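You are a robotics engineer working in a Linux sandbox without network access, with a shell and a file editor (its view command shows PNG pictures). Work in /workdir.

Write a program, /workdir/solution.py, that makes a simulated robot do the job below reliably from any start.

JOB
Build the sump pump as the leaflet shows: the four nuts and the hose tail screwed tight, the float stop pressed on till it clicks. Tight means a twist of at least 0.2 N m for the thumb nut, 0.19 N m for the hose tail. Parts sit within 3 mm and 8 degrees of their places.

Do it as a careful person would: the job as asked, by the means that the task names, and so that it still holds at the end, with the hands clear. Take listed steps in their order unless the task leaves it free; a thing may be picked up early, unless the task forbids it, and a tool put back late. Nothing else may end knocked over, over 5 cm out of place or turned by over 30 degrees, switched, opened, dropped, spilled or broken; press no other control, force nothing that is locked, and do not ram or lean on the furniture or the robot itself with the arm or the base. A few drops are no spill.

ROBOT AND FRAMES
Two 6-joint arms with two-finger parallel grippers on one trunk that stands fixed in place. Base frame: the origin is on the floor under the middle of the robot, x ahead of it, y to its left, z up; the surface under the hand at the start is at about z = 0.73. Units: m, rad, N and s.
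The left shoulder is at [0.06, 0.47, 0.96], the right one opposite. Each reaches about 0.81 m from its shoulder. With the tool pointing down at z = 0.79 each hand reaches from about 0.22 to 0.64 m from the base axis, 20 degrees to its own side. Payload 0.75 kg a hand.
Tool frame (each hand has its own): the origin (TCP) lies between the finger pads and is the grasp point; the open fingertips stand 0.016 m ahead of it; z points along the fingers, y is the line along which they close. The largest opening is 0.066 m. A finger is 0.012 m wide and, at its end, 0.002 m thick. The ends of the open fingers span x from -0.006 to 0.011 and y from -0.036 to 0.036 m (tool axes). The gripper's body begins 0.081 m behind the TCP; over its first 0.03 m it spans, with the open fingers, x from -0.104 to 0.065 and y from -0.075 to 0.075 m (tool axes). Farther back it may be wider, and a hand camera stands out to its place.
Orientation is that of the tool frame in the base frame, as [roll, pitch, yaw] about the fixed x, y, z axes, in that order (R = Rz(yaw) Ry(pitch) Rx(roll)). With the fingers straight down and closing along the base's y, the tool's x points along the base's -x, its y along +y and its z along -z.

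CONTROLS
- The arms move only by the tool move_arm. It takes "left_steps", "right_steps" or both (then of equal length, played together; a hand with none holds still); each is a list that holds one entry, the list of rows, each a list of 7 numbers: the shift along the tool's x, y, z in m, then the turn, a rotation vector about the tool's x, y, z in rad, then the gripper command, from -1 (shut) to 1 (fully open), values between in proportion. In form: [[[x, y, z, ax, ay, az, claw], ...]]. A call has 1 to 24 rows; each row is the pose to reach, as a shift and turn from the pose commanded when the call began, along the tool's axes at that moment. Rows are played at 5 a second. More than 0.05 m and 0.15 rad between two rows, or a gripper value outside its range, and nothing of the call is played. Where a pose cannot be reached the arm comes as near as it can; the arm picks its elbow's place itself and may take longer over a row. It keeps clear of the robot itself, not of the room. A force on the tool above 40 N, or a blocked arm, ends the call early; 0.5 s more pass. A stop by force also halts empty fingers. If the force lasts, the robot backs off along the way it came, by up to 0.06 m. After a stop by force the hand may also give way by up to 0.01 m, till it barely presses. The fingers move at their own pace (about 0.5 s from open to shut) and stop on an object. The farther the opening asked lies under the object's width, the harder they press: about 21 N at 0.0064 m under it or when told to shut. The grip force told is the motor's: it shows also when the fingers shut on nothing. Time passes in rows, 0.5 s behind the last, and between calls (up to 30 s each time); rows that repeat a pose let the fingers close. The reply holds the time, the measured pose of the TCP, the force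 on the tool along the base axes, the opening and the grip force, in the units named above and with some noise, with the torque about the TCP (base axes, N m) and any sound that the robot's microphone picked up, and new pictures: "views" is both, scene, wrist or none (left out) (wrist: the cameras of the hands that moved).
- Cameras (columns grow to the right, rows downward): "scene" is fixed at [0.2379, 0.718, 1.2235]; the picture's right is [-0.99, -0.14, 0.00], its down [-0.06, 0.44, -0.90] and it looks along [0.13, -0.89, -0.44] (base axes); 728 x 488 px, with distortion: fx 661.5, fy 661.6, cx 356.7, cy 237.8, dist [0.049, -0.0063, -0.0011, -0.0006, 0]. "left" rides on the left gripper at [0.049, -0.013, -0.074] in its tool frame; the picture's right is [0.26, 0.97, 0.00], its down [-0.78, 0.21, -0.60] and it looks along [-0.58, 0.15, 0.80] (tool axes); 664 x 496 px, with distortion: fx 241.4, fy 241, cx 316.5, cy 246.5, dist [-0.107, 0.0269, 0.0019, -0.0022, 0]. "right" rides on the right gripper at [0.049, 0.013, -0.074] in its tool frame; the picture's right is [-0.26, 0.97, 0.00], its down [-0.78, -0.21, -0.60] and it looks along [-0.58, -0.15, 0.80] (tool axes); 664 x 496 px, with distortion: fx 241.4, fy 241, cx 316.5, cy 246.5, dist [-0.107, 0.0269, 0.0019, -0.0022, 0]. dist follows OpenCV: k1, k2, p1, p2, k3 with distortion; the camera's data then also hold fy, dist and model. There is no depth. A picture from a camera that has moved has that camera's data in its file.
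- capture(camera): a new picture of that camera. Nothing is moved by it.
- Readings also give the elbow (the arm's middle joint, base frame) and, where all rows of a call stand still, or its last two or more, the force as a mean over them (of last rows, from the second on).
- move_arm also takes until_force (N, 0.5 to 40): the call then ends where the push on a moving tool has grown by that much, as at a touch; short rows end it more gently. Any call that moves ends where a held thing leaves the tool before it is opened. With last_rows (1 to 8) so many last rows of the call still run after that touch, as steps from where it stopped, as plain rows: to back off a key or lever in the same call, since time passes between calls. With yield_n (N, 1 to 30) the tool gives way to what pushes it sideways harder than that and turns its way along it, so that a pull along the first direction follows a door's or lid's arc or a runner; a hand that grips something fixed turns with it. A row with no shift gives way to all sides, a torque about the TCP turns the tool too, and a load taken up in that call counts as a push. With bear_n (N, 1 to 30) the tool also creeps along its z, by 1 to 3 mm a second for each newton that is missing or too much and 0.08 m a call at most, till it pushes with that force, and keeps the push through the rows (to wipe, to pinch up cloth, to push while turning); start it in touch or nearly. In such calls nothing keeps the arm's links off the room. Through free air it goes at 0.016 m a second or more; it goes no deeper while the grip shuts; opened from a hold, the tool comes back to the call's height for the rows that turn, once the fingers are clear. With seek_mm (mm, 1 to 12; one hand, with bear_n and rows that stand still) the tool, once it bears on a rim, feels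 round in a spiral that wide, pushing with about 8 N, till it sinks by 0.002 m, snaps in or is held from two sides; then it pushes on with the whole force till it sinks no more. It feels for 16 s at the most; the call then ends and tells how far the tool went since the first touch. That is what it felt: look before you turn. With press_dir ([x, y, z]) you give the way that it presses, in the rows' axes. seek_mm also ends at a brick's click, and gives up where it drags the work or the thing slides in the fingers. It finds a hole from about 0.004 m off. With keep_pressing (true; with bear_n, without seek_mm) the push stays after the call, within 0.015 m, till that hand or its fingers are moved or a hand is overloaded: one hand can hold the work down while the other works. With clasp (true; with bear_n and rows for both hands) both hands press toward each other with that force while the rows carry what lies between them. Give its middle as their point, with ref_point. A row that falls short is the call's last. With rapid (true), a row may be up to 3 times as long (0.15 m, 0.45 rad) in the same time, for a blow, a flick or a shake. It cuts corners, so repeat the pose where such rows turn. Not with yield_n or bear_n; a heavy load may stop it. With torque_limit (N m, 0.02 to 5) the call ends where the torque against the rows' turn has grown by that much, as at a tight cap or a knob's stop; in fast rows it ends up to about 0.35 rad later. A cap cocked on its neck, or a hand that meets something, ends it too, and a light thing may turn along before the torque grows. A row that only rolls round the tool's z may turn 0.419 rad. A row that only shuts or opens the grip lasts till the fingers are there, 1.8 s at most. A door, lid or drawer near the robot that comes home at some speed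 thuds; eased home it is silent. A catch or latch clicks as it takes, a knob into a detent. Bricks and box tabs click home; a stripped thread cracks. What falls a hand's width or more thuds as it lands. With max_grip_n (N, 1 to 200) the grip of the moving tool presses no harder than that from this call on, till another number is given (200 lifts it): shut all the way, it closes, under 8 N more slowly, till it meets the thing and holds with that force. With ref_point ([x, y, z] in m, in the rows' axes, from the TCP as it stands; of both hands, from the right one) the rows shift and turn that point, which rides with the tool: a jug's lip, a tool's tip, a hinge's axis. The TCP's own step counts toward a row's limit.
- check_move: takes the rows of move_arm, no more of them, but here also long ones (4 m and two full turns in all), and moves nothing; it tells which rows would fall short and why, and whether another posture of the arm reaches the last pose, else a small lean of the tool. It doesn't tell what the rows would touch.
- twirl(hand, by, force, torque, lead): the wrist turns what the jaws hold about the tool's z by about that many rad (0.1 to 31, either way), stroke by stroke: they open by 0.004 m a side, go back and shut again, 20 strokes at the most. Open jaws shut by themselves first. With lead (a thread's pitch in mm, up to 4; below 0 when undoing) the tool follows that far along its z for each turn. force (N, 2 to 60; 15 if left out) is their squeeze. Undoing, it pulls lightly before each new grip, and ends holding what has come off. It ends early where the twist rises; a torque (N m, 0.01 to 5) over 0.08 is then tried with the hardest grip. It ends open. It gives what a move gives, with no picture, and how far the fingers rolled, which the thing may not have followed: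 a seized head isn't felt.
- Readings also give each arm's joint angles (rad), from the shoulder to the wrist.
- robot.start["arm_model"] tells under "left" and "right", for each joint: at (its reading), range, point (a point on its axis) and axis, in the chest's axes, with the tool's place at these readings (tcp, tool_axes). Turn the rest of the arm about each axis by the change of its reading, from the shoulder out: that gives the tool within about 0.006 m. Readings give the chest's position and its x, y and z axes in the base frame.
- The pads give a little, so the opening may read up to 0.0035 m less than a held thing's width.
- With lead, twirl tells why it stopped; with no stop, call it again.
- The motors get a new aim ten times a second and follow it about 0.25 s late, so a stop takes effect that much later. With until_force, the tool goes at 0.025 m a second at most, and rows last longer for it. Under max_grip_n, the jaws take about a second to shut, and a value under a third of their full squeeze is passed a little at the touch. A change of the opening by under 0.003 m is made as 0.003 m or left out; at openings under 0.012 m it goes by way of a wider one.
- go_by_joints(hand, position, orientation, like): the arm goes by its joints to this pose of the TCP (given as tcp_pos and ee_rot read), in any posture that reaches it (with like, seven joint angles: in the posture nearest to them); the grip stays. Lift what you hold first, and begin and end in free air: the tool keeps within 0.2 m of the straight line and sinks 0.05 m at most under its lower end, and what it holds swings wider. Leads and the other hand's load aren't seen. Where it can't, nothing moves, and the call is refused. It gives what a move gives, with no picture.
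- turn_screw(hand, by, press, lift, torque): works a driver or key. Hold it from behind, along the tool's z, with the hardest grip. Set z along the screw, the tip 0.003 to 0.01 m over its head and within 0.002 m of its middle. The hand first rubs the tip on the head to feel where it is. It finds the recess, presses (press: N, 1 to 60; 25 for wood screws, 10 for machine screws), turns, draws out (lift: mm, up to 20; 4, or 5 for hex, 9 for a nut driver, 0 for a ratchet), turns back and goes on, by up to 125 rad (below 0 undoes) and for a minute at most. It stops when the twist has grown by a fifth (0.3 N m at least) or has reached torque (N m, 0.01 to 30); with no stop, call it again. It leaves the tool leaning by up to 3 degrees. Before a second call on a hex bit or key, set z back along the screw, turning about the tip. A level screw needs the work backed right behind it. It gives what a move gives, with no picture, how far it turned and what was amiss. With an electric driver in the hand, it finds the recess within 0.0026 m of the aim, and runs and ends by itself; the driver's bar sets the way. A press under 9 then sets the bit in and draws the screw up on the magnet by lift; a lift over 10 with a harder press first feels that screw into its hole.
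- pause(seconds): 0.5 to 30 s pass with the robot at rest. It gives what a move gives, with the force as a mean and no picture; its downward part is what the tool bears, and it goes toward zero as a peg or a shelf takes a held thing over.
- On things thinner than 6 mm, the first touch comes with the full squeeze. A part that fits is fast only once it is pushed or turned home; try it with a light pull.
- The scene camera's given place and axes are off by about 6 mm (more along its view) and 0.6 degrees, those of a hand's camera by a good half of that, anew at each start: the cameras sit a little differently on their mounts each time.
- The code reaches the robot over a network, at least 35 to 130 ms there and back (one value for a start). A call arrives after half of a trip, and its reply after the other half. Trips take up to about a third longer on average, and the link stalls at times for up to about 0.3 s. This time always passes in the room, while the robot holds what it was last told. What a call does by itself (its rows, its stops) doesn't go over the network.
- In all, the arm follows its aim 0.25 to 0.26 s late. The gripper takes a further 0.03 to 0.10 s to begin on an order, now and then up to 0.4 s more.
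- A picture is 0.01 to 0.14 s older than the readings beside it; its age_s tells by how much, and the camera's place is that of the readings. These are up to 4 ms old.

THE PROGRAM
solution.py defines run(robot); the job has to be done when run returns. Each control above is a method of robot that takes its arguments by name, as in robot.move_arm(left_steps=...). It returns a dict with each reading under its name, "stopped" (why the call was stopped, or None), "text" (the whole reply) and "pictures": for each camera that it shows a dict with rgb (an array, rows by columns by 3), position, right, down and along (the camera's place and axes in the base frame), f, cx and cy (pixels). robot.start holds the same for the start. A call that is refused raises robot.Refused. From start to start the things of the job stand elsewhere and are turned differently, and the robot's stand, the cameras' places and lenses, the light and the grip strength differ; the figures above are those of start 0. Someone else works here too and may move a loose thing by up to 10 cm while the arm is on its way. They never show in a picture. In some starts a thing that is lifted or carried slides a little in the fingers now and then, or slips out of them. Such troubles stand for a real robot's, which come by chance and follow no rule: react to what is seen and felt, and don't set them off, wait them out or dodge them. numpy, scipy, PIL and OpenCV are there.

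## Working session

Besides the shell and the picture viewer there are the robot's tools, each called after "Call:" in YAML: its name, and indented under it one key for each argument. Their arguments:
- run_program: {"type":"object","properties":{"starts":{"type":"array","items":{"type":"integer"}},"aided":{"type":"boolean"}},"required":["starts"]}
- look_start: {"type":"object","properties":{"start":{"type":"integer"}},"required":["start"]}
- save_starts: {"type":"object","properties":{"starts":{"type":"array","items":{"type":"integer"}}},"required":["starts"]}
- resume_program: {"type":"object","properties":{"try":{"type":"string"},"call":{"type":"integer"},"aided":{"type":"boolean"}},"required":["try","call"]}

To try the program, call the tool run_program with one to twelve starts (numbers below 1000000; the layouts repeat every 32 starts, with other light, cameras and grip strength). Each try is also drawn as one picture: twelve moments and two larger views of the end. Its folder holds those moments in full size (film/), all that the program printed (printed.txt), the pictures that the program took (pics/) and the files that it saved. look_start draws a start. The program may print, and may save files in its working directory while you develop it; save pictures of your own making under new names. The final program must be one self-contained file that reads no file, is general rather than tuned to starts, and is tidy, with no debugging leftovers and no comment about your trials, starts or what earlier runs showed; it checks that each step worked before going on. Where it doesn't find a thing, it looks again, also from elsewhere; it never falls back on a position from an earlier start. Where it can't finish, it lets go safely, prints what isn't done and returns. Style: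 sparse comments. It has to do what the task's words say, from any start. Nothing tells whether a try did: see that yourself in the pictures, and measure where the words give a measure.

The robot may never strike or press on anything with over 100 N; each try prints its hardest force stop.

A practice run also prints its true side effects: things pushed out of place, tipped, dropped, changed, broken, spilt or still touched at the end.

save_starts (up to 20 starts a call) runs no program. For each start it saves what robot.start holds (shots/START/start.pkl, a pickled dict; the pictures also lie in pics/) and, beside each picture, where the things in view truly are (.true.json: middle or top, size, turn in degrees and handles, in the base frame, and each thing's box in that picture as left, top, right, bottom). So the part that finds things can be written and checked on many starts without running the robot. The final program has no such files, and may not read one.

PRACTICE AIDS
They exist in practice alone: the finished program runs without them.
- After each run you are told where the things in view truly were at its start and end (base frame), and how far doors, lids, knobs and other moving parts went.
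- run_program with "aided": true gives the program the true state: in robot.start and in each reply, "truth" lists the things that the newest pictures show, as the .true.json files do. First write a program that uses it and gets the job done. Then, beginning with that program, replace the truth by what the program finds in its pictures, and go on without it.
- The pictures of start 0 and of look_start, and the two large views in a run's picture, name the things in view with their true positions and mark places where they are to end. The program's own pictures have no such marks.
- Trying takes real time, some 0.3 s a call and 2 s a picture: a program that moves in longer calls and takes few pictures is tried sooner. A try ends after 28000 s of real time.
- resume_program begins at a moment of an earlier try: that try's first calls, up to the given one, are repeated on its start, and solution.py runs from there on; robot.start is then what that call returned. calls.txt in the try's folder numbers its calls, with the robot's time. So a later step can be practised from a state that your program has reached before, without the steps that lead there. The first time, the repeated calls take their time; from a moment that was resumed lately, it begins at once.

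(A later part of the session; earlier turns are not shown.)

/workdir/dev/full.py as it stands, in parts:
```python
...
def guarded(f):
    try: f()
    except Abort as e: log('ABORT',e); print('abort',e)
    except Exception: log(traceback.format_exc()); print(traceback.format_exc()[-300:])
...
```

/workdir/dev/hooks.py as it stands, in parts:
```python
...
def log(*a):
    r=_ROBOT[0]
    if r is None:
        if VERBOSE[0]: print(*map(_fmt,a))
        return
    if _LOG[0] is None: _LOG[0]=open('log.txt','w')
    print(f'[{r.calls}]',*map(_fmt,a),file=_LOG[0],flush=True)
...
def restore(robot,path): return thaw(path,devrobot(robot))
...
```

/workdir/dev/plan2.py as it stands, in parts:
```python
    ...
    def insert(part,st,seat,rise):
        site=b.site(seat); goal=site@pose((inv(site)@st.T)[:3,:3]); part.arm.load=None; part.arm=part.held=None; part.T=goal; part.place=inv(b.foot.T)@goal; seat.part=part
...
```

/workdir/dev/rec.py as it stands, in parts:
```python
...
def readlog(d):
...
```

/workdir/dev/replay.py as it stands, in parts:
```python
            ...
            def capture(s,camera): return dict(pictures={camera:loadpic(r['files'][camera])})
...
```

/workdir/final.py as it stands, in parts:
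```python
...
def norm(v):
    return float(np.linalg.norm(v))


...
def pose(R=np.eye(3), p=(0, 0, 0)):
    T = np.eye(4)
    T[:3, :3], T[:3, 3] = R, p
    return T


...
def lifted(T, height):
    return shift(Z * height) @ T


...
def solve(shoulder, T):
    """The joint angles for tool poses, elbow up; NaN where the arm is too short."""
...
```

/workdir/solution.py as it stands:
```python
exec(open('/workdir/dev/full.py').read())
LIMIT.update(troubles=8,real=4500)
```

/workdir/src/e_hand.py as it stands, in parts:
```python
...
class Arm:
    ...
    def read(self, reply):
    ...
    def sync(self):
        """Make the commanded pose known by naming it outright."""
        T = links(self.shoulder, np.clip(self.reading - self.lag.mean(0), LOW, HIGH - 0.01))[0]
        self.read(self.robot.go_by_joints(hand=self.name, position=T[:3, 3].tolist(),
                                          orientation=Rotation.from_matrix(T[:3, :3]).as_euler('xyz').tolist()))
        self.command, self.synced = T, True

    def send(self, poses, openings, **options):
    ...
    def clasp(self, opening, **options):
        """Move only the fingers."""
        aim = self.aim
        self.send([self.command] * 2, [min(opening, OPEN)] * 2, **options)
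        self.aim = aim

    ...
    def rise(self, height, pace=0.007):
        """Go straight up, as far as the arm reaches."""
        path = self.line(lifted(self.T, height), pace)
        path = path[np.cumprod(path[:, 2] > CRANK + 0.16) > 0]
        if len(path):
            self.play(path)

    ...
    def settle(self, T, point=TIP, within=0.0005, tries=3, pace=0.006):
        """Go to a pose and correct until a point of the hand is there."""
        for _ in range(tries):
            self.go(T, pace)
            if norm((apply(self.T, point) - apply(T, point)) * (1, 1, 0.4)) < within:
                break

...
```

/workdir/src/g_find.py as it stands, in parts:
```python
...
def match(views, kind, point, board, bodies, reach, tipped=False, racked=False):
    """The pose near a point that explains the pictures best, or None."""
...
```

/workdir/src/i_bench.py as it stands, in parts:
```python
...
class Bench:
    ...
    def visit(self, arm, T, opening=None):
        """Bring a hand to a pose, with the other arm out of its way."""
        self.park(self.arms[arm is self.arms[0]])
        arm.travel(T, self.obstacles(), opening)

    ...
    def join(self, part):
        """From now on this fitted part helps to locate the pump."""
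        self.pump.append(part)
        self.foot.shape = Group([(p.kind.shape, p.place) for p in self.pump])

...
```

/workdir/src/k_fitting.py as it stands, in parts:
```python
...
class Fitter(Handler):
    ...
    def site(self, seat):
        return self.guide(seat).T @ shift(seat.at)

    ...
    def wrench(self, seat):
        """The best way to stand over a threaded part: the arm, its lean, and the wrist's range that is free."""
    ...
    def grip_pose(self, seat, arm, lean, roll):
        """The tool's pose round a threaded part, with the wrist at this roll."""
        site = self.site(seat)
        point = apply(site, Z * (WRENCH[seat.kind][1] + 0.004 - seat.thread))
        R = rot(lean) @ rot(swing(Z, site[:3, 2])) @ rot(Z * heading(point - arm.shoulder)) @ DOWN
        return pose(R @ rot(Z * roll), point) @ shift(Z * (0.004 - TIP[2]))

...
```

```bash
cd /workdir; python3 dev/sum.py 041 | cut -c1-900; cat dev/xarm.py; sed -n 1,80p dev/lib.py
```

```text
041_start34 last 18stop@1218 t1880 real3026 cpu90 | 01screen@149:w 04impeller@291:T240(the impeller is not where it was),insp245,w 07washer@423:w,w,T399(the stud washer does not go in),w,w 11nut@621:4/41/-0.3 12nut@729:4/40/-0.8 13nut@863:4/59/-0.8 14nut@968:4/40/0.2 15valve@1049:NOPLAN,T974(no way was found to move the check valve),R,w 16tail@1135:R,4/10/-0.1 18stop@1218:h1213(snap) | 
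041_start36 last 18stop@1323 t2150 real3241 cpu116 | 06motor@345:T321(the pump motor has to be aimed anew),w 07washer@409:R,w 08washer@439:w 11nut@601:!585,T585(the right arm: stopped in row 4 (right hand): the held thing l),0/1/-0.1 12nut@728:!615,T615(the left arm: stopped in row 10 (left hand): the held thing le),w,4/38/0.5 13nut@849:R,3/31/-0.3 14nut@1060:insp857,insp862,w,4/58/-0.3 15valve@1126:R 16tail@1194:3/11/-0.4 17float@1269:R 18stop@1323:w,h1322(snap) | 
041_start37 last 01screen@125 t207 real270 cpu20 |  | T138(the fingers missed the thrust bush),T158(the right arm cannot reach a pose),T163(the thrust bush has to be aimed anew),w,w,chk,chk,T197(the thrust bush fell off),T199(the thrust bush is not where it was),insp203,T253(the thrust bush is not where it was),insp258,insp305,insp309,T316(the thrust bush is not where it was),insp322,T375(the thrust bush is not where it was),ABORT
041_start40 last 18stop@1061 t1617 real2726 cpu81 | 00shaft@90:w 02bush@173:T143(the left arm cannot reach a pose) 03casing@216:w 04impeller@263:w 09washer@416:chk 11nut@547:4/38/-0.2 12nut@648:3/36/0.0 13nut@747:4/37/-0.3 14nut@848:4/38/-0.8 15valve@917:R,w 16tail@982:4/10/0.3 18stop@1061:h1057(snap) | 
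041_start43 last 15valve@1088 t1712 real2695 cpu93 | 00shaft@90:w,w 02bush@203:T169(the thrust bush does not go in),T173(the thrust bush has to be aimed anew) 03casing@361:w,w,T237(the pump casing does not go in),w,w,T262(the pump casing does not go in),w,w,T282(the pump casing does not go in),w,w,T304(the pump casing does not go in),w,w,T326(the pump casing does not go in),w,w 04impeller@420:insp365 06motor@493:w,w 07washer@523:w 08washer@586:R,w,w 11nut@749:4/38/-0.9 12nut@850:4/39/-0.2 13nut@940:0/35/-0.0 14nut@1055:4/40/-0.7 | T1099(the hose tail is not where it was),ABORT
041_start44 last 02bush@200 t315 real456 cpu39 | 02bush@200:R | T217(the pump was not seen well),T222(the pump was not seen well),T227(the pump was not seen well),T233(the pump was not seen well),T239(the pump was not seen well),T244(the pump was not seen well),T249(the pump was not seen well),T254(the pump was not seen well),ABORT
041_start45 last 18stop@1110 t1777 real2679 cpu79 | 02bush@225:R 11nut@609:4/38/-0.5 12nut@717:4/40/0.5 13nut@821:4/38/0.5 14nut@927:4/38/-0.2 16tail@1026:4/10/-0.3 18stop@1110:h1105(snap) | 
041_start47 last 05seal@324 t461 real675 cpu30 | 00shaft@106:w 02bush@186:w,w 04impeller@291:w,w,T261(the impeller does not go in) | insp333,insp352,insp394,T394(the pump motor was not found),insp413,insp455,T455(the pump motor was not found),insp474,insp516,T516(the pump motor was not found),insp535,insp577,T577(the pump motor was not found),insp596,insp638,T638(the pump motor was not found),insp657,insp699,T699(the pump motor was not found),insp718,insp760,T760(the pump motor was not found),ABORT
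041_start55 last 15valve@1148 t1761 real2946 cpu94 | 03casing@251:R 04impeller@294:w 05seal@330:w 06motor@399:!349,T349(the right arm: stopped in row 10 (right hand): the held thing ),w 07washer@447:w,w,T428(the stud washer does not go in),w 08washer@491:T461(the stud washer has to be aimed anew),T467(the pump was not seen well),w,w 10washer@585:R 11nut@751:4/84/-0.7 12nut@849:4/37/0.0 13nut@950:4/38/-0.6 14nut@1088:w,4/47/-0.9 15valve@1148:R | R,!1227,T1227(the right arm: stopped in row 1 (right hand): the held thing l),T1233(the pump was not seen well),!1243,T1243(the right arm: stopped in row 16 (right hand): the held thing ),T1249(the pump was not seen well),ABORT
041_start56 last 04impeller@273 t431 real559 cpu27 | 02bush@189:w 03casing@232:T204(the pump casing has to be aimed anew) | T300(the casing seal does not go in),!310,T310(the right arm: stopped in row 1 (right hand): the held thing l),T358(the casing seal was not found),T403(the casing seal was not found),T448(the casing seal was not found),T493(the casing seal was not found),T538(the casing seal was not found),ABORT
041_start59 last 01screen@133 t232 real323 cpu25 | 00shaft@92:w,w | T145(the thrust bush is not seen in the fingers),R,!173,T173(the right arm: stopped in row 1 (right hand): the force on the),NOPLAN,T187(the impeller is not seen in the fingers),R,NOPLAN,R,NOPLAN,T234(the impeller is not seen in the fingers),R,NOPLAN,NOPLAN,T260(no way was found to move the thrust bush),insp260,insp262,insp264,insp274,insp274,insp306,insp308,insp308,T308(the thrust bush was not found),insp312,insp312,insp322,insp322,insp354,h357(thud, thud,),T359(the thrust bush is not where it was),insp363,insp365,insp365,insp373,insp373,insp406,insp406,insp406,T406(the thrust bush was not found),ABORT
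041_start61 last 18stop@1386 t2155 real3315 cpu132 | 01screen@124:w 02bush@199:T161(the thrust bush does not go in),T164(the thrust bush has to be aimed anew) 03casing@249:w,w,w,w 07washer@391:w 09washer@448:w 10washer@536:NOPLAN,R,T479(the stud washer is not where it was),insp486,T492(the stud washer is not where it was),insp496,insp500,w 11nut@632:4/38/-0.4 12nut@743:4/40/-0.9 13nut@860:w,4/36/-0.2 14nut@972:4/40/0.2 15valve@1244:R,R,R,R,R,T1113(the check valve could not be brought to its place),R,R,R,!1204,T1204(the right arm: out of reach),w,w 16tail@1308:4/11/-0.3 18stop@1386:h1382(snap) | 
exec(open('/workdir/dev/lib.py').read())
from rec import *
SH={'left':np.array([.06,.47,.96]),'right':np.array([.06,-.47,.96])}
def readT(r,n): return pose(Rotation.from_euler('xyz',r[n+'_ee_rot']).as_matrix(),r[n+'_tcp_pos'])
def readq(r,n):
    q=np.array(r[n+'_joint angles'])[[0,1,3,4,5,6]]
    return q*([-1,1,1,-1,1,-1] if n=='left' else 1)
exec(open('/workdir/dev/hooks.py').read())
class FakeRobot:
    def __init__(s,start): s.start=start
def startviews(s):
    d=pickle.load(open(f'/workdir/shots/{s}/start.pkl','rb')); out=[]
    for n in SH:
        R=FakeRobot(d); R.capture=lambda camera:d; a=Arm(R,n); v=a.picture(); a.find_fingers(v); out.append(a.picture())
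    return out
def packview(v):
    return dict(n=v.arm.name,number=v.number,T=v.T,reading=v.reading,width=v.width,mount=v.arm.mount,offsets=v.arm.offsets.copy())
def unpack(run,p):
    files=sorted(glob.glob(run+f"/pics/*_{p['n']}.png"),key=lambda a:int(a.split('/')[-1].split('_')[0]))
    path=files[p['number']]; v=View(loadpic(path),p['T']); v.path=path; v.width=p['width']; v.tool=p['T']@inv(p['mount'])
    v.free=finger_depth(v,v.tool,v.width); return v
def mosaic(views,z=.745,pitch=.001):
    xs=np.arange(.75,.18,-pitch); ys=np.arange(.48,-.72,-pitch); P=np.stack([*np.meshgrid(xs,ys,indexing='ij'),np.full((len(xs),len(ys)),z)],-1)
    out=np.zeros(P.shape[:2]+(3,),np.uint8); best=np.full(P.shape[:2],9.); cnt=np.zeros(P.shape[:2])
    for v in views:
        uv=v.project(P).astype(np.float32); d=np.linalg.norm(P-v.T[:3,3],axis=-1); ok=v.shows(uv,10)&(apply(inv(v.T),P)[...,2]>0.03); c=d*d/(v.T[2,3]-z); m=ok&(c<best); best[m]=c[m]; out[m]=cv2.remap(v.rgb,uv,None,1)[m]; cnt+=ok&(c<.45)
    return out,best,cnt
import glob,json,pickle,sys,os,time
from PIL import Image,ImageDraw
for _f in sorted(glob.glob('/workdir/src/*.py')): exec(compile(open(_f).read(),_f,'exec'))
sys.path.insert(0,'/workdir/dev')
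from mont import mont,zoom
np.set_printoptions(precision=2,suppress=True,linewidth=200)
def loadpic(path):
    p=json.load(open(path.replace('.png','.json'))); p['rgb']=np.array(Image.open(path).convert('RGB')); return p
def load(path): 
    v=View(loadpic(path)); v.path=path; return v
def overlay(view,items,box=None,s=3,gain=1.3,pad=12,others=()):
    E=[Edges(view,sh,T,4,others) for sh,T in items]
    if box is None:
        uv=np.concatenate([e.uv for e in E]+[view.project(items[0][1][:3,3])[None]]); box=(*np.maximum(uv.min(0)-pad,0).astype(int),*np.minimum(uv.max(0)+pad,view.size).astype(int))
    box=tuple(int(b) for b in box)
    if s is None or s>20: s=max(1,int((s or 400)/max(box[2]-box[0],box[3]-box[1])))
    im=zoom(view.rgb,box,s,None,gain,step=1000); d=ImageDraw.Draw(im)
    for e in E:
        for (u,v),q,w in zip((e.uv+.5-box[:2])*s,e.support(),e.weight):
            if w>0.05: d.rectangle([u-.5,v-.5,u+.5,v+.5],fill=(0,255,0) if q>.4 else (255,0,255))
    return np.array(im)
def refine(make,g,obs,free,sigma,iters=8,spreads=None,gs=2.,verbose=True,tie=None):
    """obs: list of [view,T]; g dict of geometry"""
    g0=dict(g); g=dict(g)
    for it in range(iters):
        s=(spreads or [2,1.5,1.2,1,1,.8,.8,.8,.8,.8,.8,.8])[it]
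        sh=make(**g); var=[make(**{**g,k:g[k]+1e-4}) for k in free]
        n=len(free)+6*len(obs); H=np.zeros((n,n)); b=np.zeros(n); sc=[]
        for i,(v,T) in enumerate(obs):
            e=Edges(v,sh,T,int(2.5*s+2)); C=inv(v.T)@T; eye=inv(C)[:3,3]; sp=3.0*norm(eye-sh.middle)/v.f[0]
            J=np.zeros((len(e.P),n))
            for j,u in enumerate(var):
                P=u.outline(eye,sp)[0]
                if len(P)==len(sh.outline(eye,sp)[0]): J[:,j]=((P[e.index]-e.P)*e.J[:,:3]).sum(1)/1e-4
            o=len(free)+6*i; J[:,o:o+6]=e.J
            d,sure=e.match(np.zeros(len(e.P)),s); w=e.weight*sure
            H+=J.T@(J*w[:,None]); b+=J.T@(w*d); H[o:o+6,o:o+6]+=np.diag(np.asarray(sigma)**-2.); sc.append(e.weight@e.support()/e.weight.sum())
        if tie is not None:
            m=len(obs); G=np.concatenate([gap(obs[0][1],T) for v,T in obs]); W=np.kron(np.eye(m)-1/m,np.diag(np.asarray(tie)**-2.)); o=len(free); H[o:,o:]+=W; b[o:]-=W@G
        for j,k in enumerate(free): H[j,j]+=gs**-2; b[j]-=(g[k]-g0[k])*gs**-2
        x=np.linalg.solve(H,b)
        for j,k in enumerate(free): g[k]+=x[j]
        for i,o in enumerate(obs): o[1]=o[1]@step(x[len(free)+6*i:][:6])
    if verbose:
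        sd=np.sqrt(np.diag(np.linalg.inv(H))); print(', '.join(f'{k}={g[k]:.2f}({sd[j]:.2f})' for j,k in enumerate(free))); print('scores',np.array(sc))
    return g
def dark_fingers(v):
    m=np.ones(v.rgb.shape[:2],np.uint8)
    poly=[[(0,345),(241,217),(255,236),(225,430),(200,496),(0,496)],[(386,180),(664,204),(664,496),(500,496),(495,420),(387,208)],[(0,470),(664,455),(664,496),(0,496)]]
    if 'left' in v.path: poly=[[(0,215),(241,187),(240,218),(135,450),(130,496),(0,496)],[(391,240),(401,226),(664,352),(664,496),(440,496),(420,430)],[(0,455),(664,470),(664,496),(0,496)]]
    for p in poly: cv2.fillPoly(m,[np.array(p)],0)
    v.free=cv2.erode(m,np.ones((7,7),np.uint8)); return v
```

```bash
cd /workdir; python3 - <<'E'
import glob,re
for run in sorted(glob.glob('runs/041_*')):
    cur=None
    for l in open(run+'/log.txt'):
        m=re.match(r'\[(\d+)\]\s+(.*)',l)
        if not m: continue
        c,t=m.groups()
        if t.startswith('WRENCH'): cur=[run[-2:],c,' '.join(x if not x[0].isdigit() and x[0]!='-' else f'{float(x):.0f}' for x in t.split()[1:])]; tw=[]
        elif t.startswith('stroke') and cur:
            w=t.split(); g=[float(x) for x in w[4].strip('[]').split(',')]; tw.append((float(w[2]),(g[0]**2+g[1]**2)**.5))
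        elif (t.startswith('TIGHT') or t.startswith('TROUBLE')) and cur:
            import numpy as np
            print(*cur,len(tw),'med %.2f'%np.median([x for x,_ in tw[:6]]) if tw else '', ' '.join(f'{int(round(x*100))}'+(f'({d:.0f})' if d>2.5 else '') for x,d in tw[-11:]),'|',t[6:45].replace('thumb ','').replace('hose ','')); cur=None
E
```

```text
34 543 right 0 56 116 41 med 0.06 6 8 7 3 6 0 13 19 27(5) 39(10) 167(9) | nut 4 41 -0.26
34 651 right 0 -112 -48 40 med 0.05 7 6 9 9 7 36 21(7) 31 10(6) 24(7) 28 | nut 4 40 -0.77
34 763 right 3 -16 24 59 med 0.07 10 9 7 4 7 5 7 23 25 40 99(6) | nut 4 59 -0.80
34 890 right 0 -28 36 40 med 0.05 6 7 7 7 11 29 13 28 21(4) 23(4) 26(4) | nut 4 40 0.20
34 1103 right 0 -160 4 10 med 0.07 11 8(4) 7 6(6) 7 7(3) 31(8) 19(9) 27(9) 20(9) | tail 4 10 -0.15
36 531 right 10 52 136 27 med 0.04 3 7 3 5 9 5 7 4 4 2 123(7) | E the right arm: stopped in row 4 (righ
36 586 right 10 52 136 1 med 0.01 1(6) | nut 0 1 -0.07
36 652 left 0 -36 28 38 med 0.05 5 3 8 7 4 5 11 22 20(7) 23 23 | nut 4 38 0.47
36 784 left 7 -132 -52 31 med 0.06 8 7 6 7 4 3 7 26 22(4) 23 1(13) | nut 3 31 -0.33
36 910 right 0 -24 40 58 med 0.06 11(6) 18 9(6) 15(3) 15(4) 5(6) 17 24 8(6) 24 22 | nut 4 58 -0.32
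36 1160 right 0 -160 4 11 med 0.06 1 8 5 7 4 10 8 25(6) 20(8) 19(8) 17(9) | tail 3 11 -0.36
40 475 right 0 -24 40 38 med 0.06 6 6 4 7 9 5 4 15 24 36 34 | nut 4 38 -0.24
40 576 left 0 44 112 36 med 0.06 3 11 3 7 3 1 9 16 40 40 -20(12) | nut 3 36 0.01
40 679 right 0 -124 -56 37 med 0.06 3 6 5 7 11 7 11 23(6) 22 19(5) 27(4) | nut 4 37 -0.28
40 777 right 0 -108 -44 38 med 0.07 7 8 7 6 3 10 8 22 42 146(8) 152(9) | nut 4 38 -0.75
40 947 right 0 -160 4 10 med 0.10 10 9 12 7 12 7 38(4) 30(3) 35 55(3) | tail 4 10 0.34
43 677 right 0 -88 -24 38 med 0.04 7 4 7 5 7 6 12 19 28 24 27 | nut 4 38 -0.89
43 783 right 0 -96 -32 39 med 0.07 6 8 6 12 12 5 12 34(3) 35 33 36 | nut 4 39 -0.21
43 879 right 0 -0 68 35 med 0.08 7 5 5 6 7 7 5 5 2 14(3) 54(10) | nut 0 35 -0.00
43 975 left 0 -108 -48 40 med 0.09 6 7 6 6 4 7 3 25 51(7) 25 24 | nut 4 40 -0.69
45 538 right 0 -128 -64 38 med 0.07 4 6 7 6 6 3 3 27 23 60(7) 28 | nut 4 38 -0.51
45 636 right 0 -140 -80 40 med 0.07 6 5 8 6 3 5 7 16 19 15(6) 27 | nut 4 40 0.54
45 750 right 0 -48 16 38 med 0.04 6 4 4 1 7 3 2 16 22 24 19 | nut 4 38 0.48
45 850 right 0 -44 20 38 med 0.06 14 11 3 7 4 7 5 23 27 24 20 | nut 4 38 -0.23
45 993 right 0 -160 4 10 med 0.07 7 9 8 6 6 5 23 32(3) 33 23 | tail 4 10 -0.27
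55 612 right 5 -24 4 84 med 0.07 11 9(3) 14 9 7 8 13 27 22 29(3) 28 | nut 4 84 -0.65
55 778 right 0 -44 20 37 med 0.07 5 3 9 3 4 8 6 30 18 25 23 | nut 4 37 0.01
55 879 right 0 -124 -60 38 med 0.06 7 3 5 5 9 5 6 23 50(7) 26 35(7) | nut 4 38 -0.58
55 989 right 0 44 104 47 med 0.08 8 30(4) 11(6) 32 6(5) 27 26(4) 1(5) 23(3) 23(5) 23(3) | nut 4 47 -0.95
55 1206 right 9 -160 4 9 med 0.12 10 14 13 8 13 8 35 14(9) 7(13) | E the right arm: stopped in row 1 (righ
55 1228 right 10 -160 4 0   | E the pump was not seen well
55 1233 right 6 -160 4 0   | E the right arm: stopped in row 16 (rig
55 1244 right 6 -160 4 0   | E the pump was not seen well
61 565 right 0 52 116 38 med 0.07 5 4 1 5 6 6 5 21 39 44 42 | nut 4 38 -0.41
61 660 right 0 -112 -48 40 med 0.06 5 5 4 3 5 31 11(6) 140(5) 32(5) 23 33(5) | nut 4 40 -0.93
61 784 right 0 -32 36 36 med 0.08 6 79(3) 5 3 10 8 7 25 37 38 41(3) | nut 4 36 -0.17
61 894 right 0 -28 32 40 med 0.06 7 7 5 8 4 10 8 25 40 46 43 | nut 4 40 0.17
61 1276 right 0 -160 4 11 med 0.10 8 12(6) 10(5) 10(6) 9(5) 5(4) 11(6) 46(3) 25(10) 37(9) 32(9) | tail 4 11 -0.33
```

```bash
cd /workdir; export OMP_NUM_THREADS=1 OPENBLAS_NUM_THREADS=1; cat dev/rec.py; cat > /tmp/t1.py <<'E'
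exec(open('/workdir/dev/xarm.py').read())
import re
for run in sorted(glob.glob('/workdir/runs/041_*')):
    T=open(run+'/log.txt').read()
    W=[int(x) for x in re.findall(r'\[(\d+)\] WRENCH',T)]
    if not W: continue
    L=readlog(run)
    E=[(int(a),b) for a,b in re.findall(r'\[(\d+)\] (?:TIGHT|TROUBLE) (.*)',T)]
    def foot(k,d):
        while 0<=k<len(L):
            for t in L[k][2].get('truth') or []:
                if t['name']=='pump foot' and L[k][0]=='capture': return np.array(t['centre'])*1e3,t['yaw']
            k+=d
    for w in W:
        e,txt=next(x for x in E if x[0]>w); a=foot(w,1); b=foot(e-1,1) or foot(e-1,-1)
        print(run[-2:],w,e,txt[:25],b[0]-a[0],round(b[1]-a[1],1))
E
python3 /tmp/t1.py
```

```text
import pickle
class Rec:
    """logs all calls; pictures are referenced by their number per camera"""
    def __init__(s,robot):
        s.robot=robot; s.Refused=robot.Refused; s.start=robot.start; s.n={}; s.f=open('log.pkl','wb'); s.calls=0; s.tag=None; s.truth=None; s.known={}; s.put('start',{},robot.start)
    def put(s,name,kw,r):
        d={k:v for k,v in r.items() if k!='pictures'}; d['pics']={}
        for c,p in (r.get('pictures') or {}).items():
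            d['pics'][c]=s.n.get(c,0); p['number']=s.n.get(c,0); s.truth=r.get('truth'); s.n[c]=s.n.get(c,0)+1
        for t in r.get('truth') or []: s.known[t['name'],tuple(t['centre'])]=t
        pickle.dump((name,kw,d,s.tag),s.f); s.f.flush()
    def __getattr__(s,name):
        def f(**kw):
            r=getattr(s.robot,name)(**kw); s.calls+=1; s.put(name,kw,r); return r
        return f
def readlog(d):
    import glob
    L=[]; f=open(d+'/log.pkl','rb'); files={c:sorted(glob.glob(d+f'/pics/*_{c}.png'),key=lambda a:int(a.split('/')[-1].split('_')[0])) for c in('left','right','scene')}
    while True:
        try: L.append(pickle.load(f))
        except EOFError: break
        L[-1][2]['files']={c:files[c][k] for c,k in L[-1][2]['pics'].items() if k<len(files[c])}
    return L
34 543 621 thumb nut 4 41 -0.26 [-1.  0.  0.] -1.0
34 651 729 thumb nut 4 40 -0.77 [-1.  1.  0.] 0.0
34 763 863 thumb nut 4 59 -0.80 [0. 0. 0.] 0.0
34 890 968 thumb nut 4 40 0.20 [0. 0. 0.] 1.0
34 1103 1135 hose tail 4 10 -0.15 [0. 0. 0.] 0.0
36 531 585 the right arm: stopped in [0. 2. 0.] 0.0
36 586 601 thumb nut 0 1 -0.07 [0. 0. 0.] 0.0
36 652 728 thumb nut 4 38 0.47 [0. 1. 0.] 0.0
36 784 849 thumb nut 3 31 -0.33 [1. 1. 0.] 0.0
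36 910 1060 thumb nut 4 58 -0.32 [-1.  0.  0.] -1.0
36 1160 1194 hose tail 3 11 -0.36 [0. 0. 0.] 0.0
40 475 547 thumb nut 4 38 -0.24 [0. 0. 0.] 0.0
40 576 648 thumb nut 3 36 0.01 [-1.  0.  0.] 1.0
40 679 747 thumb nut 4 37 -0.28 [0. 0. 0.] -1.0
40 777 848 thumb nut 4 38 -0.75 [0. 1. 0.] 0.0
40 947 982 hose tail 4 10 0.34 [-1.  0.  0.] 0.0
43 677 749 thumb nut 4 38 -0.89 [0. 1. 0.] -1.0
43 783 850 thumb nut 4 39 -0.21 [0. 0. 0.] 1.0
43 879 940 thumb nut 0 35 -0.00 [0. 0. 0.] 0.0
43 975 1055 thumb nut 4 40 -0.69 [0. 1. 0.] 0.0
45 538 609 thumb nut 4 38 -0.51 [0. 0. 0.] 0.0
45 636 717 thumb nut 4 40 0.54 [0. 0. 0.] 0.0
45 750 821 thumb nut 4 38 0.48 [0. 0. 0.] -1.0
45 850 927 thumb nut 4 38 -0.23 [0. 0. 0.] 0.0
45 993 1026 hose tail 4 10 -0.27 [0. 0. 0.] 0.0
55 612 751 thumb nut 4 84 -0.65 [-2.  1.  0.] 1.0
55 778 849 thumb nut 4 37 0.01 [0. 0. 0.] 0.0
55 879 950 thumb nut 4 38 -0.58 [-1.  0.  0.] 0.0
55 989 1088 thumb nut 4 47 -0.95 [1. 0. 0.] 0.0
55 1206 1227 the right arm: stopped in [-4. -6.  0.] -4.0
55 1228 1233 the pump was not seen wel [0. 0. 0.] 0.0
55 1233 1243 the right arm: stopped in [-7. -9.  0.] -6.0
55 1244 1249 the pump was not seen wel [0. 0. 0.] 0.0
61 565 632 thumb nut 4 38 -0.41 [1. 0. 0.] 0.0
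61 660 743 thumb nut 4 40 -0.93 [-1.  0.  0.] 0.0
61 784 860 thumb nut 4 36 -0.17 [0. 1. 0.] 0.0
61 894 972 thumb nut 4 40 0.17 [0. 0. 0.] 0.0
61 1276 1308 hose tail 4 11 -0.33 [-1.  0.  0.] 0.0
```

```bash
cd /workdir; grep -l PROBE runs/*/log.txt | head -20; grep -h PROBE runs/*/log.txt | head -60; ls runs | sed 's/_start.*//' | uniq -c | tr '\n' ' '
```

```text
runs/040_start11/log.txt
[399] PROBE 0.20 False -0.00 grip 25.80 roll 34.47
      1 002       1 004       1 005       1 006       1 007       4 008       1 009       1 010       1 011       1 012       1 013       2 014       1 015       1 016       1 017       1 018       1 019       1 020       1 021       1 022       1 023       1 024       1 025       1 026       1 027       1 028       1 029       1 030       1 031       1 032       1 033       1 034       1 035       1 036      12 037       4 038       1 039      12 040      12 041 
```

```bash
cd /workdir; for r in runs/041_*; do echo -n "$r "; grep -h "\] grip" $r/log.txt | awk '{printf "%s ", $NF}' | cut -c1-90; echo; done; grep -h "stroke" runs/041_start45/log.txt | tail -14 | cut -c1-100; python3 - <<'E'
import sys; sys.path.insert(0,'dev')
from rec import readlog
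L=readlog('runs/041_start45')
for k in range(1000,1028): print(k,L[k][0],[ (t['name'],t['yaw']) for t in (L[k][2].get('truth') or []) if t['name'] in('hose tail','thumb nut')])
print(L[1020][2]['text'])
print([t for t in L[1026][2]['truth'] if t['name']=='hose tail'])
E
```

```text
runs/041_start34 33.50 33.10 32.60 33.30 32.90 33.00 33.60 33.00 32.80 33.20 33.20 32.60 32.90 33.70 33.30 

runs/041_start36 26.30 26.20 25.90 26.10 26.00 26.30 26.30 26.00 25.80 25.70 25.90 25.80 26.30 25.80 25.80 

runs/041_start37 33.50 32.70 25.20 32.50 

runs/041_start40 33.20 32.90 33.10 33.00 32.90 33.30 33.00 33.20 33.40 33.20 32.90 32.60 32.90 33.10 32.90 

runs/041_start43 33.10 32.80 33.10 33.00 33.50 33.60 33.10 32.90 33.20 32.90 32.90 32.70 32.30 32.80 32.80 

runs/041_start44 32.70 32.40 32.50 32.80 32.60 

runs/041_start45 24.90 25.40 24.30 25.00 24.50 25.10 24.50 24.80 25.00 24.90 25.10 24.90 24.70 24.90 24.90 

runs/041_start47 33.70 32.80 32.60 33.30 32.80 32.80 33.20 

runs/041_start55 29.10 29.00 29.10 29.40 28.50 28.80 29.00 28.90 29.60 29.60 29.40 28.90 28.30 29.00 28.70 

runs/041_start56 32.70 33.20 32.90 33.20 33.00 32.50 32.50 

runs/041_start59 32.80 32.70 33.20 33.10 32.80 33.10 33.20 

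runs/041_start61 32.90 33.20 32.80 32.40 32.90 32.90 33.30 32.30 33.20 33.00 33.00 33.30 33.20 32.80 32.20 

[910]   stroke 35 0.23 24.50 [0.9,0.,-1.2] [-0.9, -0.9, 0.5]
[914]   stroke 36 0.27 24.50 [0.2,-0.2,-1.8] [-1.4, -1.2, -2.2]
[918]   stroke 37 0.24 24.50 [-1.,-1.,-3.4] [0.7, -0.3, 0.3]
[922]   stroke 38 0.20 24.50 [0.2,-0.6,-3.4] [-1.5, -1.9, 0.0]
[1003]   stroke 1 0.07 22.00 [0.6,0.,0.] [-1.4, -0.6, -0.1]
[1004]   stroke 2 0.09 21.90 [0.8,1.,1.7] [1.0, 0.6, 0.4]
[1005]   stroke 3 0.08 21.90 [0.8,1.2,-0.1] [0.3, -1.2, 0.5]
[1006]   stroke 4 0.06 21.70 [0.8,1.2,0.6] [-2.8, -2.8, -0.7]
[1007]   stroke 5 0.06 21.90 [0.7,1.7,-0.7] [-0.7, -1.0, 0.6]
[1008]   stroke 6 0.05 21.90 [0.4,-0.9,2.2] [-1.6, -0.6, -1.3]
[1009]   stroke 7 0.23 21.90 [0.6,0.1,-0.5] [-2.4, -2.8, -0.6]
[1013]   stroke 8 0.32 21.90 [-2.8,-0.8,-0.5] [0.8, -0.4, -4.4]
[1017]   stroke 9 0.33 21.90 [0.1,0.2,-1.1] [-2.0, -0.7, 1.4]
[1021]   stroke 10 0.23 21.70 [0.6,0.3,-0.9] [-2.2, -3.6, 0.2]
1000 move_arm [('thumb nut', -173.0), ('thumb nut', -2.0)]
1001 capture [('thumb nut', -173.0), ('thumb nut', -2.0)]
1002 move_arm [('thumb nut', -173.0), ('thumb nut', -2.0)]
1003 move_arm [('thumb nut', -173.0), ('thumb nut', -2.0)]
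1004 move_arm [('thumb nut', -173.0), ('thumb nut', -2.0)]
1005 move_arm [('thumb nut', -173.0), ('thumb nut', -2.0)]
1006 move_arm [('thumb nut', -173.0), ('thumb nut', -2.0)]
1007 move_arm [('thumb nut', -173.0), ('thumb nut', -2.0)]
1008 move_arm [('thumb nut', -173.0), ('thumb nut', -2.0)]
1009 move_arm [('thumb nut', -173.0), ('thumb nut', -2.0)]
1010 move_arm [('thumb nut', -173.0), ('thumb nut', -2.0)]
1011 move_arm [('thumb nut', -173.0), ('thumb nut', -2.0)]
1012 move_arm [('thumb nut', -173.0), ('thumb nut', -2.0)]
1013 move_arm [('thumb nut', -173.0), ('thumb nut', -2.0)]
1014 move_arm [('thumb nut', -173.0), ('thumb nut', -2.0)]
1015 move_arm [('thumb nut', -173.0), ('thumb nut', -2.0)]
1016 move_arm [('thumb nut', -173.0), ('thumb nut', -2.0)]
1017 move_arm [('thumb nut', -173.0), ('thumb nut', -2.0)]
1018 move_arm [('thumb nut', -173.0), ('thumb nut', -2.0)]
1019 move_arm [('thumb nut', -173.0), ('thumb nut', -2.0)]
1020 move_arm [('thumb nut', -173.0), ('thumb nut', -2.0)]
1021 move_arm [('thumb nut', -173.0), ('thumb nut', -2.0)]
1022 move_arm [('thumb nut', -173.0), ('thumb nut', -2.0)]
1023 move_arm [('thumb nut', -173.0), ('thumb nut', -2.0)]
1024 move_arm [('thumb nut', -173.0), ('thumb nut', -2.0)]
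1025 move_arm [('thumb nut', -173.0), ('thumb nut', -2.0)]
1026 capture [('thumb nut', -173.0), ('thumb nut', -2.0)]
1027 move_arm [('thumb nut', -173.0), ('thumb nut', -2.0)]
t: 1663.3
left_tcp_pos: [0.3318, 0.4737, 0.989]
left_ee_rot: [3.107, 0.035, -3.13]
left_wrist_force: [0.4, 0.7, 0.5]
left_mean force: [0.37, 0.23, -0.12]
left_moment: [0.01, -0.05, 0.0]
left_grip_width: 0.0481
left_grip_force: 0.1
left_joint angles: [0.014, -0.278, 0.0, 2.107, -0.037, 1.281, 0.035]
left_elbow: [0.035, 0.47, 1.265]
right_tcp_pos: [0.4756, -0.0836, 0.851]
right_ee_rot: [3.117, 0.037, -0.586]
right_wrist_force: [0.1, -0.5, 0.5]
right_mean force: [0.04, 0.21, -0.01]
right_moment: [-0.14, 0.08, -0.08]
right_grip_width: 0.022
right_grip_force: 24.8
right_joint angles: [0.738, 0.934, 0.0, 0.771, 0.03, 1.468, -1.822]
right_elbow: [0.265, -0.2838, 1.0911]
right joints allow a turn about the tool's z of: [4.887, -1.222]
chest position: [-0.0001, 0.0002, 0.96]
chest axes: [[1.0, 0.0, 0.0], [0.0, 1.0, 0.0], [0.0, 0.0, 1.0]]
[]
```

```bash
cd /workdir; cat > dev/thread1.py <<'E'
exec(open('/workdir/dev/full.py').read())
def yaw(b,seat):
    r=_ROBOT[0].capture(camera='scene'); c=[t for t in r['truth'] if t['name']==seat.kind.name]
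    c=[t for t in c if norm((b.site(seat)[:3,3]-t['centre'])[:2])<0.03]
    return (c[0]['yaw'],c[0]['centre'][2]) if c else None
def raw(arm,rolls,w,**o):
    base=arm.command
    try: arm.send([base@pose(rot(Z*a)) for a in rolls],[w]*len(rolls),**o); return False
    except Trouble as e: return True
def stand(b,seat):
    arm,lean,low,high=b.wrench(seat); mid=(low+high)/2; op=WRENCH[seat.kind][0]+0.007
    log('WRENCH',seat.kind.name,arm.name,low/DEG,high/DEG)
    b.visit(arm,lifted(b.grip_pose(seat,arm,lean,mid),0.03),op); b.aim(arm,seat,True)
    arm.settle(lifted(b.grip_pose(seat,arm,lean,mid),0.012),within=0.001,tries=2); b.aim(arm,seat,False)
    tool=b.grip_pose(seat,arm,lean,mid); arm.settle(tool,within=0.0006)
    return arm,tool,op
def test(b,seat):
    arm,tool,op=stand(b,seat); q=solve(arm.shoulder,tool)
    def rep(tag): log(tag,'roll',(arm.q[5]-q[5])/DEG,'M',-arm.moment@arm.T[:3,2],'off',gap(tool,arm.T)[:3]/MM,'F',arm.reply[arm.name+'_wrist_force'],'yaw',yaw(b,seat))
    def regrip(a):
        arm.clasp(op)
        if not arm.synced: arm.sync()
        arm.settle(tool@pose(rot(Z*a)),within=0.0006,pace=0.02); arm.clasp(0)
    rep('start'); regrip(0.4)
    for k in range(12): raw(arm,[-0.06],0); rep('undo')
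    for k in range(15): raw(arm,[0.06],0); rep('redo')
    for lim in (0.1,0.15,0.2,0.25,0.3):
        regrip(-0.4); hit=raw(arm,np.arange(1,9)*0.1,0,torque_limit=lim); rep(f'slow {lim} {hit}')
    arm.clasp(op); rep('opened')
    for lim in (0.1,0.15,0.2):
        regrip(0.4); raw(arm,-np.arange(1,9)*0.1,0); rep('undone')
        for k in range(2):
            regrip(-0.4); hit=raw(arm,[0.4,0.8],0,torque_limit=lim); rep(f'fast {lim} {hit}')
    arm.clasp(op); arm.rise(0.04)
def run(robot):
    def f():
        b=restore(robot,'/workdir/runs/041_start45/ck_16tail.pkl')
        for a in b.arms: a.robot=_ROBOT[0]
        for k in (16,13,11): 
            try: test(b,b.seats[k])
            except Trouble as e: log('TROUBLE',e)
    guarded(f)
E
echo "exec(open('/workdir/dev/thread1.py').read())" > solution.py; grep "checkpoint 16tail" runs/041_start45/log.txt; sed -n 1024,1030p runs/041_start45/calls.txt | cut -c1-150
```

```text
[1026] checkpoint 16tail call 1026 t 1669.60 real 2545 cpu 76
1024 1668.3 s move_arm
1025 1669.6 s move_arm
1026 1669.7 s capture
1027 1675.8 s move_arm
1028 1676.8 s move_arm
1029 1677.0 s capture
1030 1679.3 s move_arm
```

Call:
resume_program:
  try: "041_start45"
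  call: 1026
  aided: true

```text
start 45: the program ran to its end; ended at 2122 s after 498 calls; force stops 0; side effects: none; picture: runs/042_start45/film.png
truly, at the start (base frame, m): pump foot middle [0.506, -0.16, 0.794], turned 83.0 degrees; inlet screen middle [0.362, 0.051, 0.747], turned 116.0 degrees; ceramic shaft middle [0.648, -0.12, 0.779], turned -90.0 degrees; thrust bush middle [0.571, 0.034, 0.746], turned -166.0 degrees; pump casing middle [0.661, 0.17, 0.764], turned 50.0 degrees; impeller middle [0.377, -0.254, 0.764], turned 48.0 degrees; casing seal middle [0.643, -0.33, 0.754], turned -90.0 degrees; pump motor middle [0.683, -0.477, 0.781], turned 163.0 degrees; stud washer middle [0.503, -0.008, 0.751], turned -90.0 degrees; stud washer middle [0.503, 0.044, 0.751], turned -90.0 degrees; stud washer middle [0.448, -0.008, 0.751], turned -90.0 degrees; stud washer middle [0.448, 0.044, 0.751], turned -90.0 degrees; check valve middle [0.363, -0.127, 0.747], turned -13.0 degrees; switch float middle [0.528, -0.541, 0.76], turned 52.0 degrees; thumb nut middle [0.381, -0.418, 0.749], turned -127.0 degrees; thumb nut middle [0.437, -0.471, 0.749], turned -93.0 degrees
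truly, at the end (base frame, m): pump foot middle [0.48, -0.171, 0.794], turned 95.0 degrees; inlet screen middle [0.481, -0.166, 0.762], turned -8.0 degrees; thrust bush middle [0.48, -0.165, 0.776], turned -41.0 degrees; pump casing middle [0.478, -0.141, 0.794], turned 95.0 degrees; impeller middle [0.48, -0.165, 0.803], turned 51.0 degrees; pump motor middle [0.481, -0.165, 0.835], turned 95.0 degrees; stud washer middle [0.436, -0.216, 0.803], turned -100.0 degrees; stud washer middle [0.523, -0.115, 0.803], turned -145.0 degrees; stud washer middle [0.43, -0.122, 0.803], turned -130.0 degrees; stud washer middle [0.531, -0.209, 0.803], turned -70.0 degrees; check valve middle [0.474, -0.078, 0.809], turned -7.0 degrees; thumb nut middle [0.437, -0.216, 0.811], turned -152.0 degrees; thumb nut middle [0.429, -0.123, 0.811], turned -3.0 degrees; thumb nut middle [0.523, -0.115, 0.811], turned -51.0 degrees; thumb nut middle [0.531, -0.209, 0.811], turned -51.0 degrees; hose tail middle [0.473, -0.079, 0.828], turned 79.0 degrees
```

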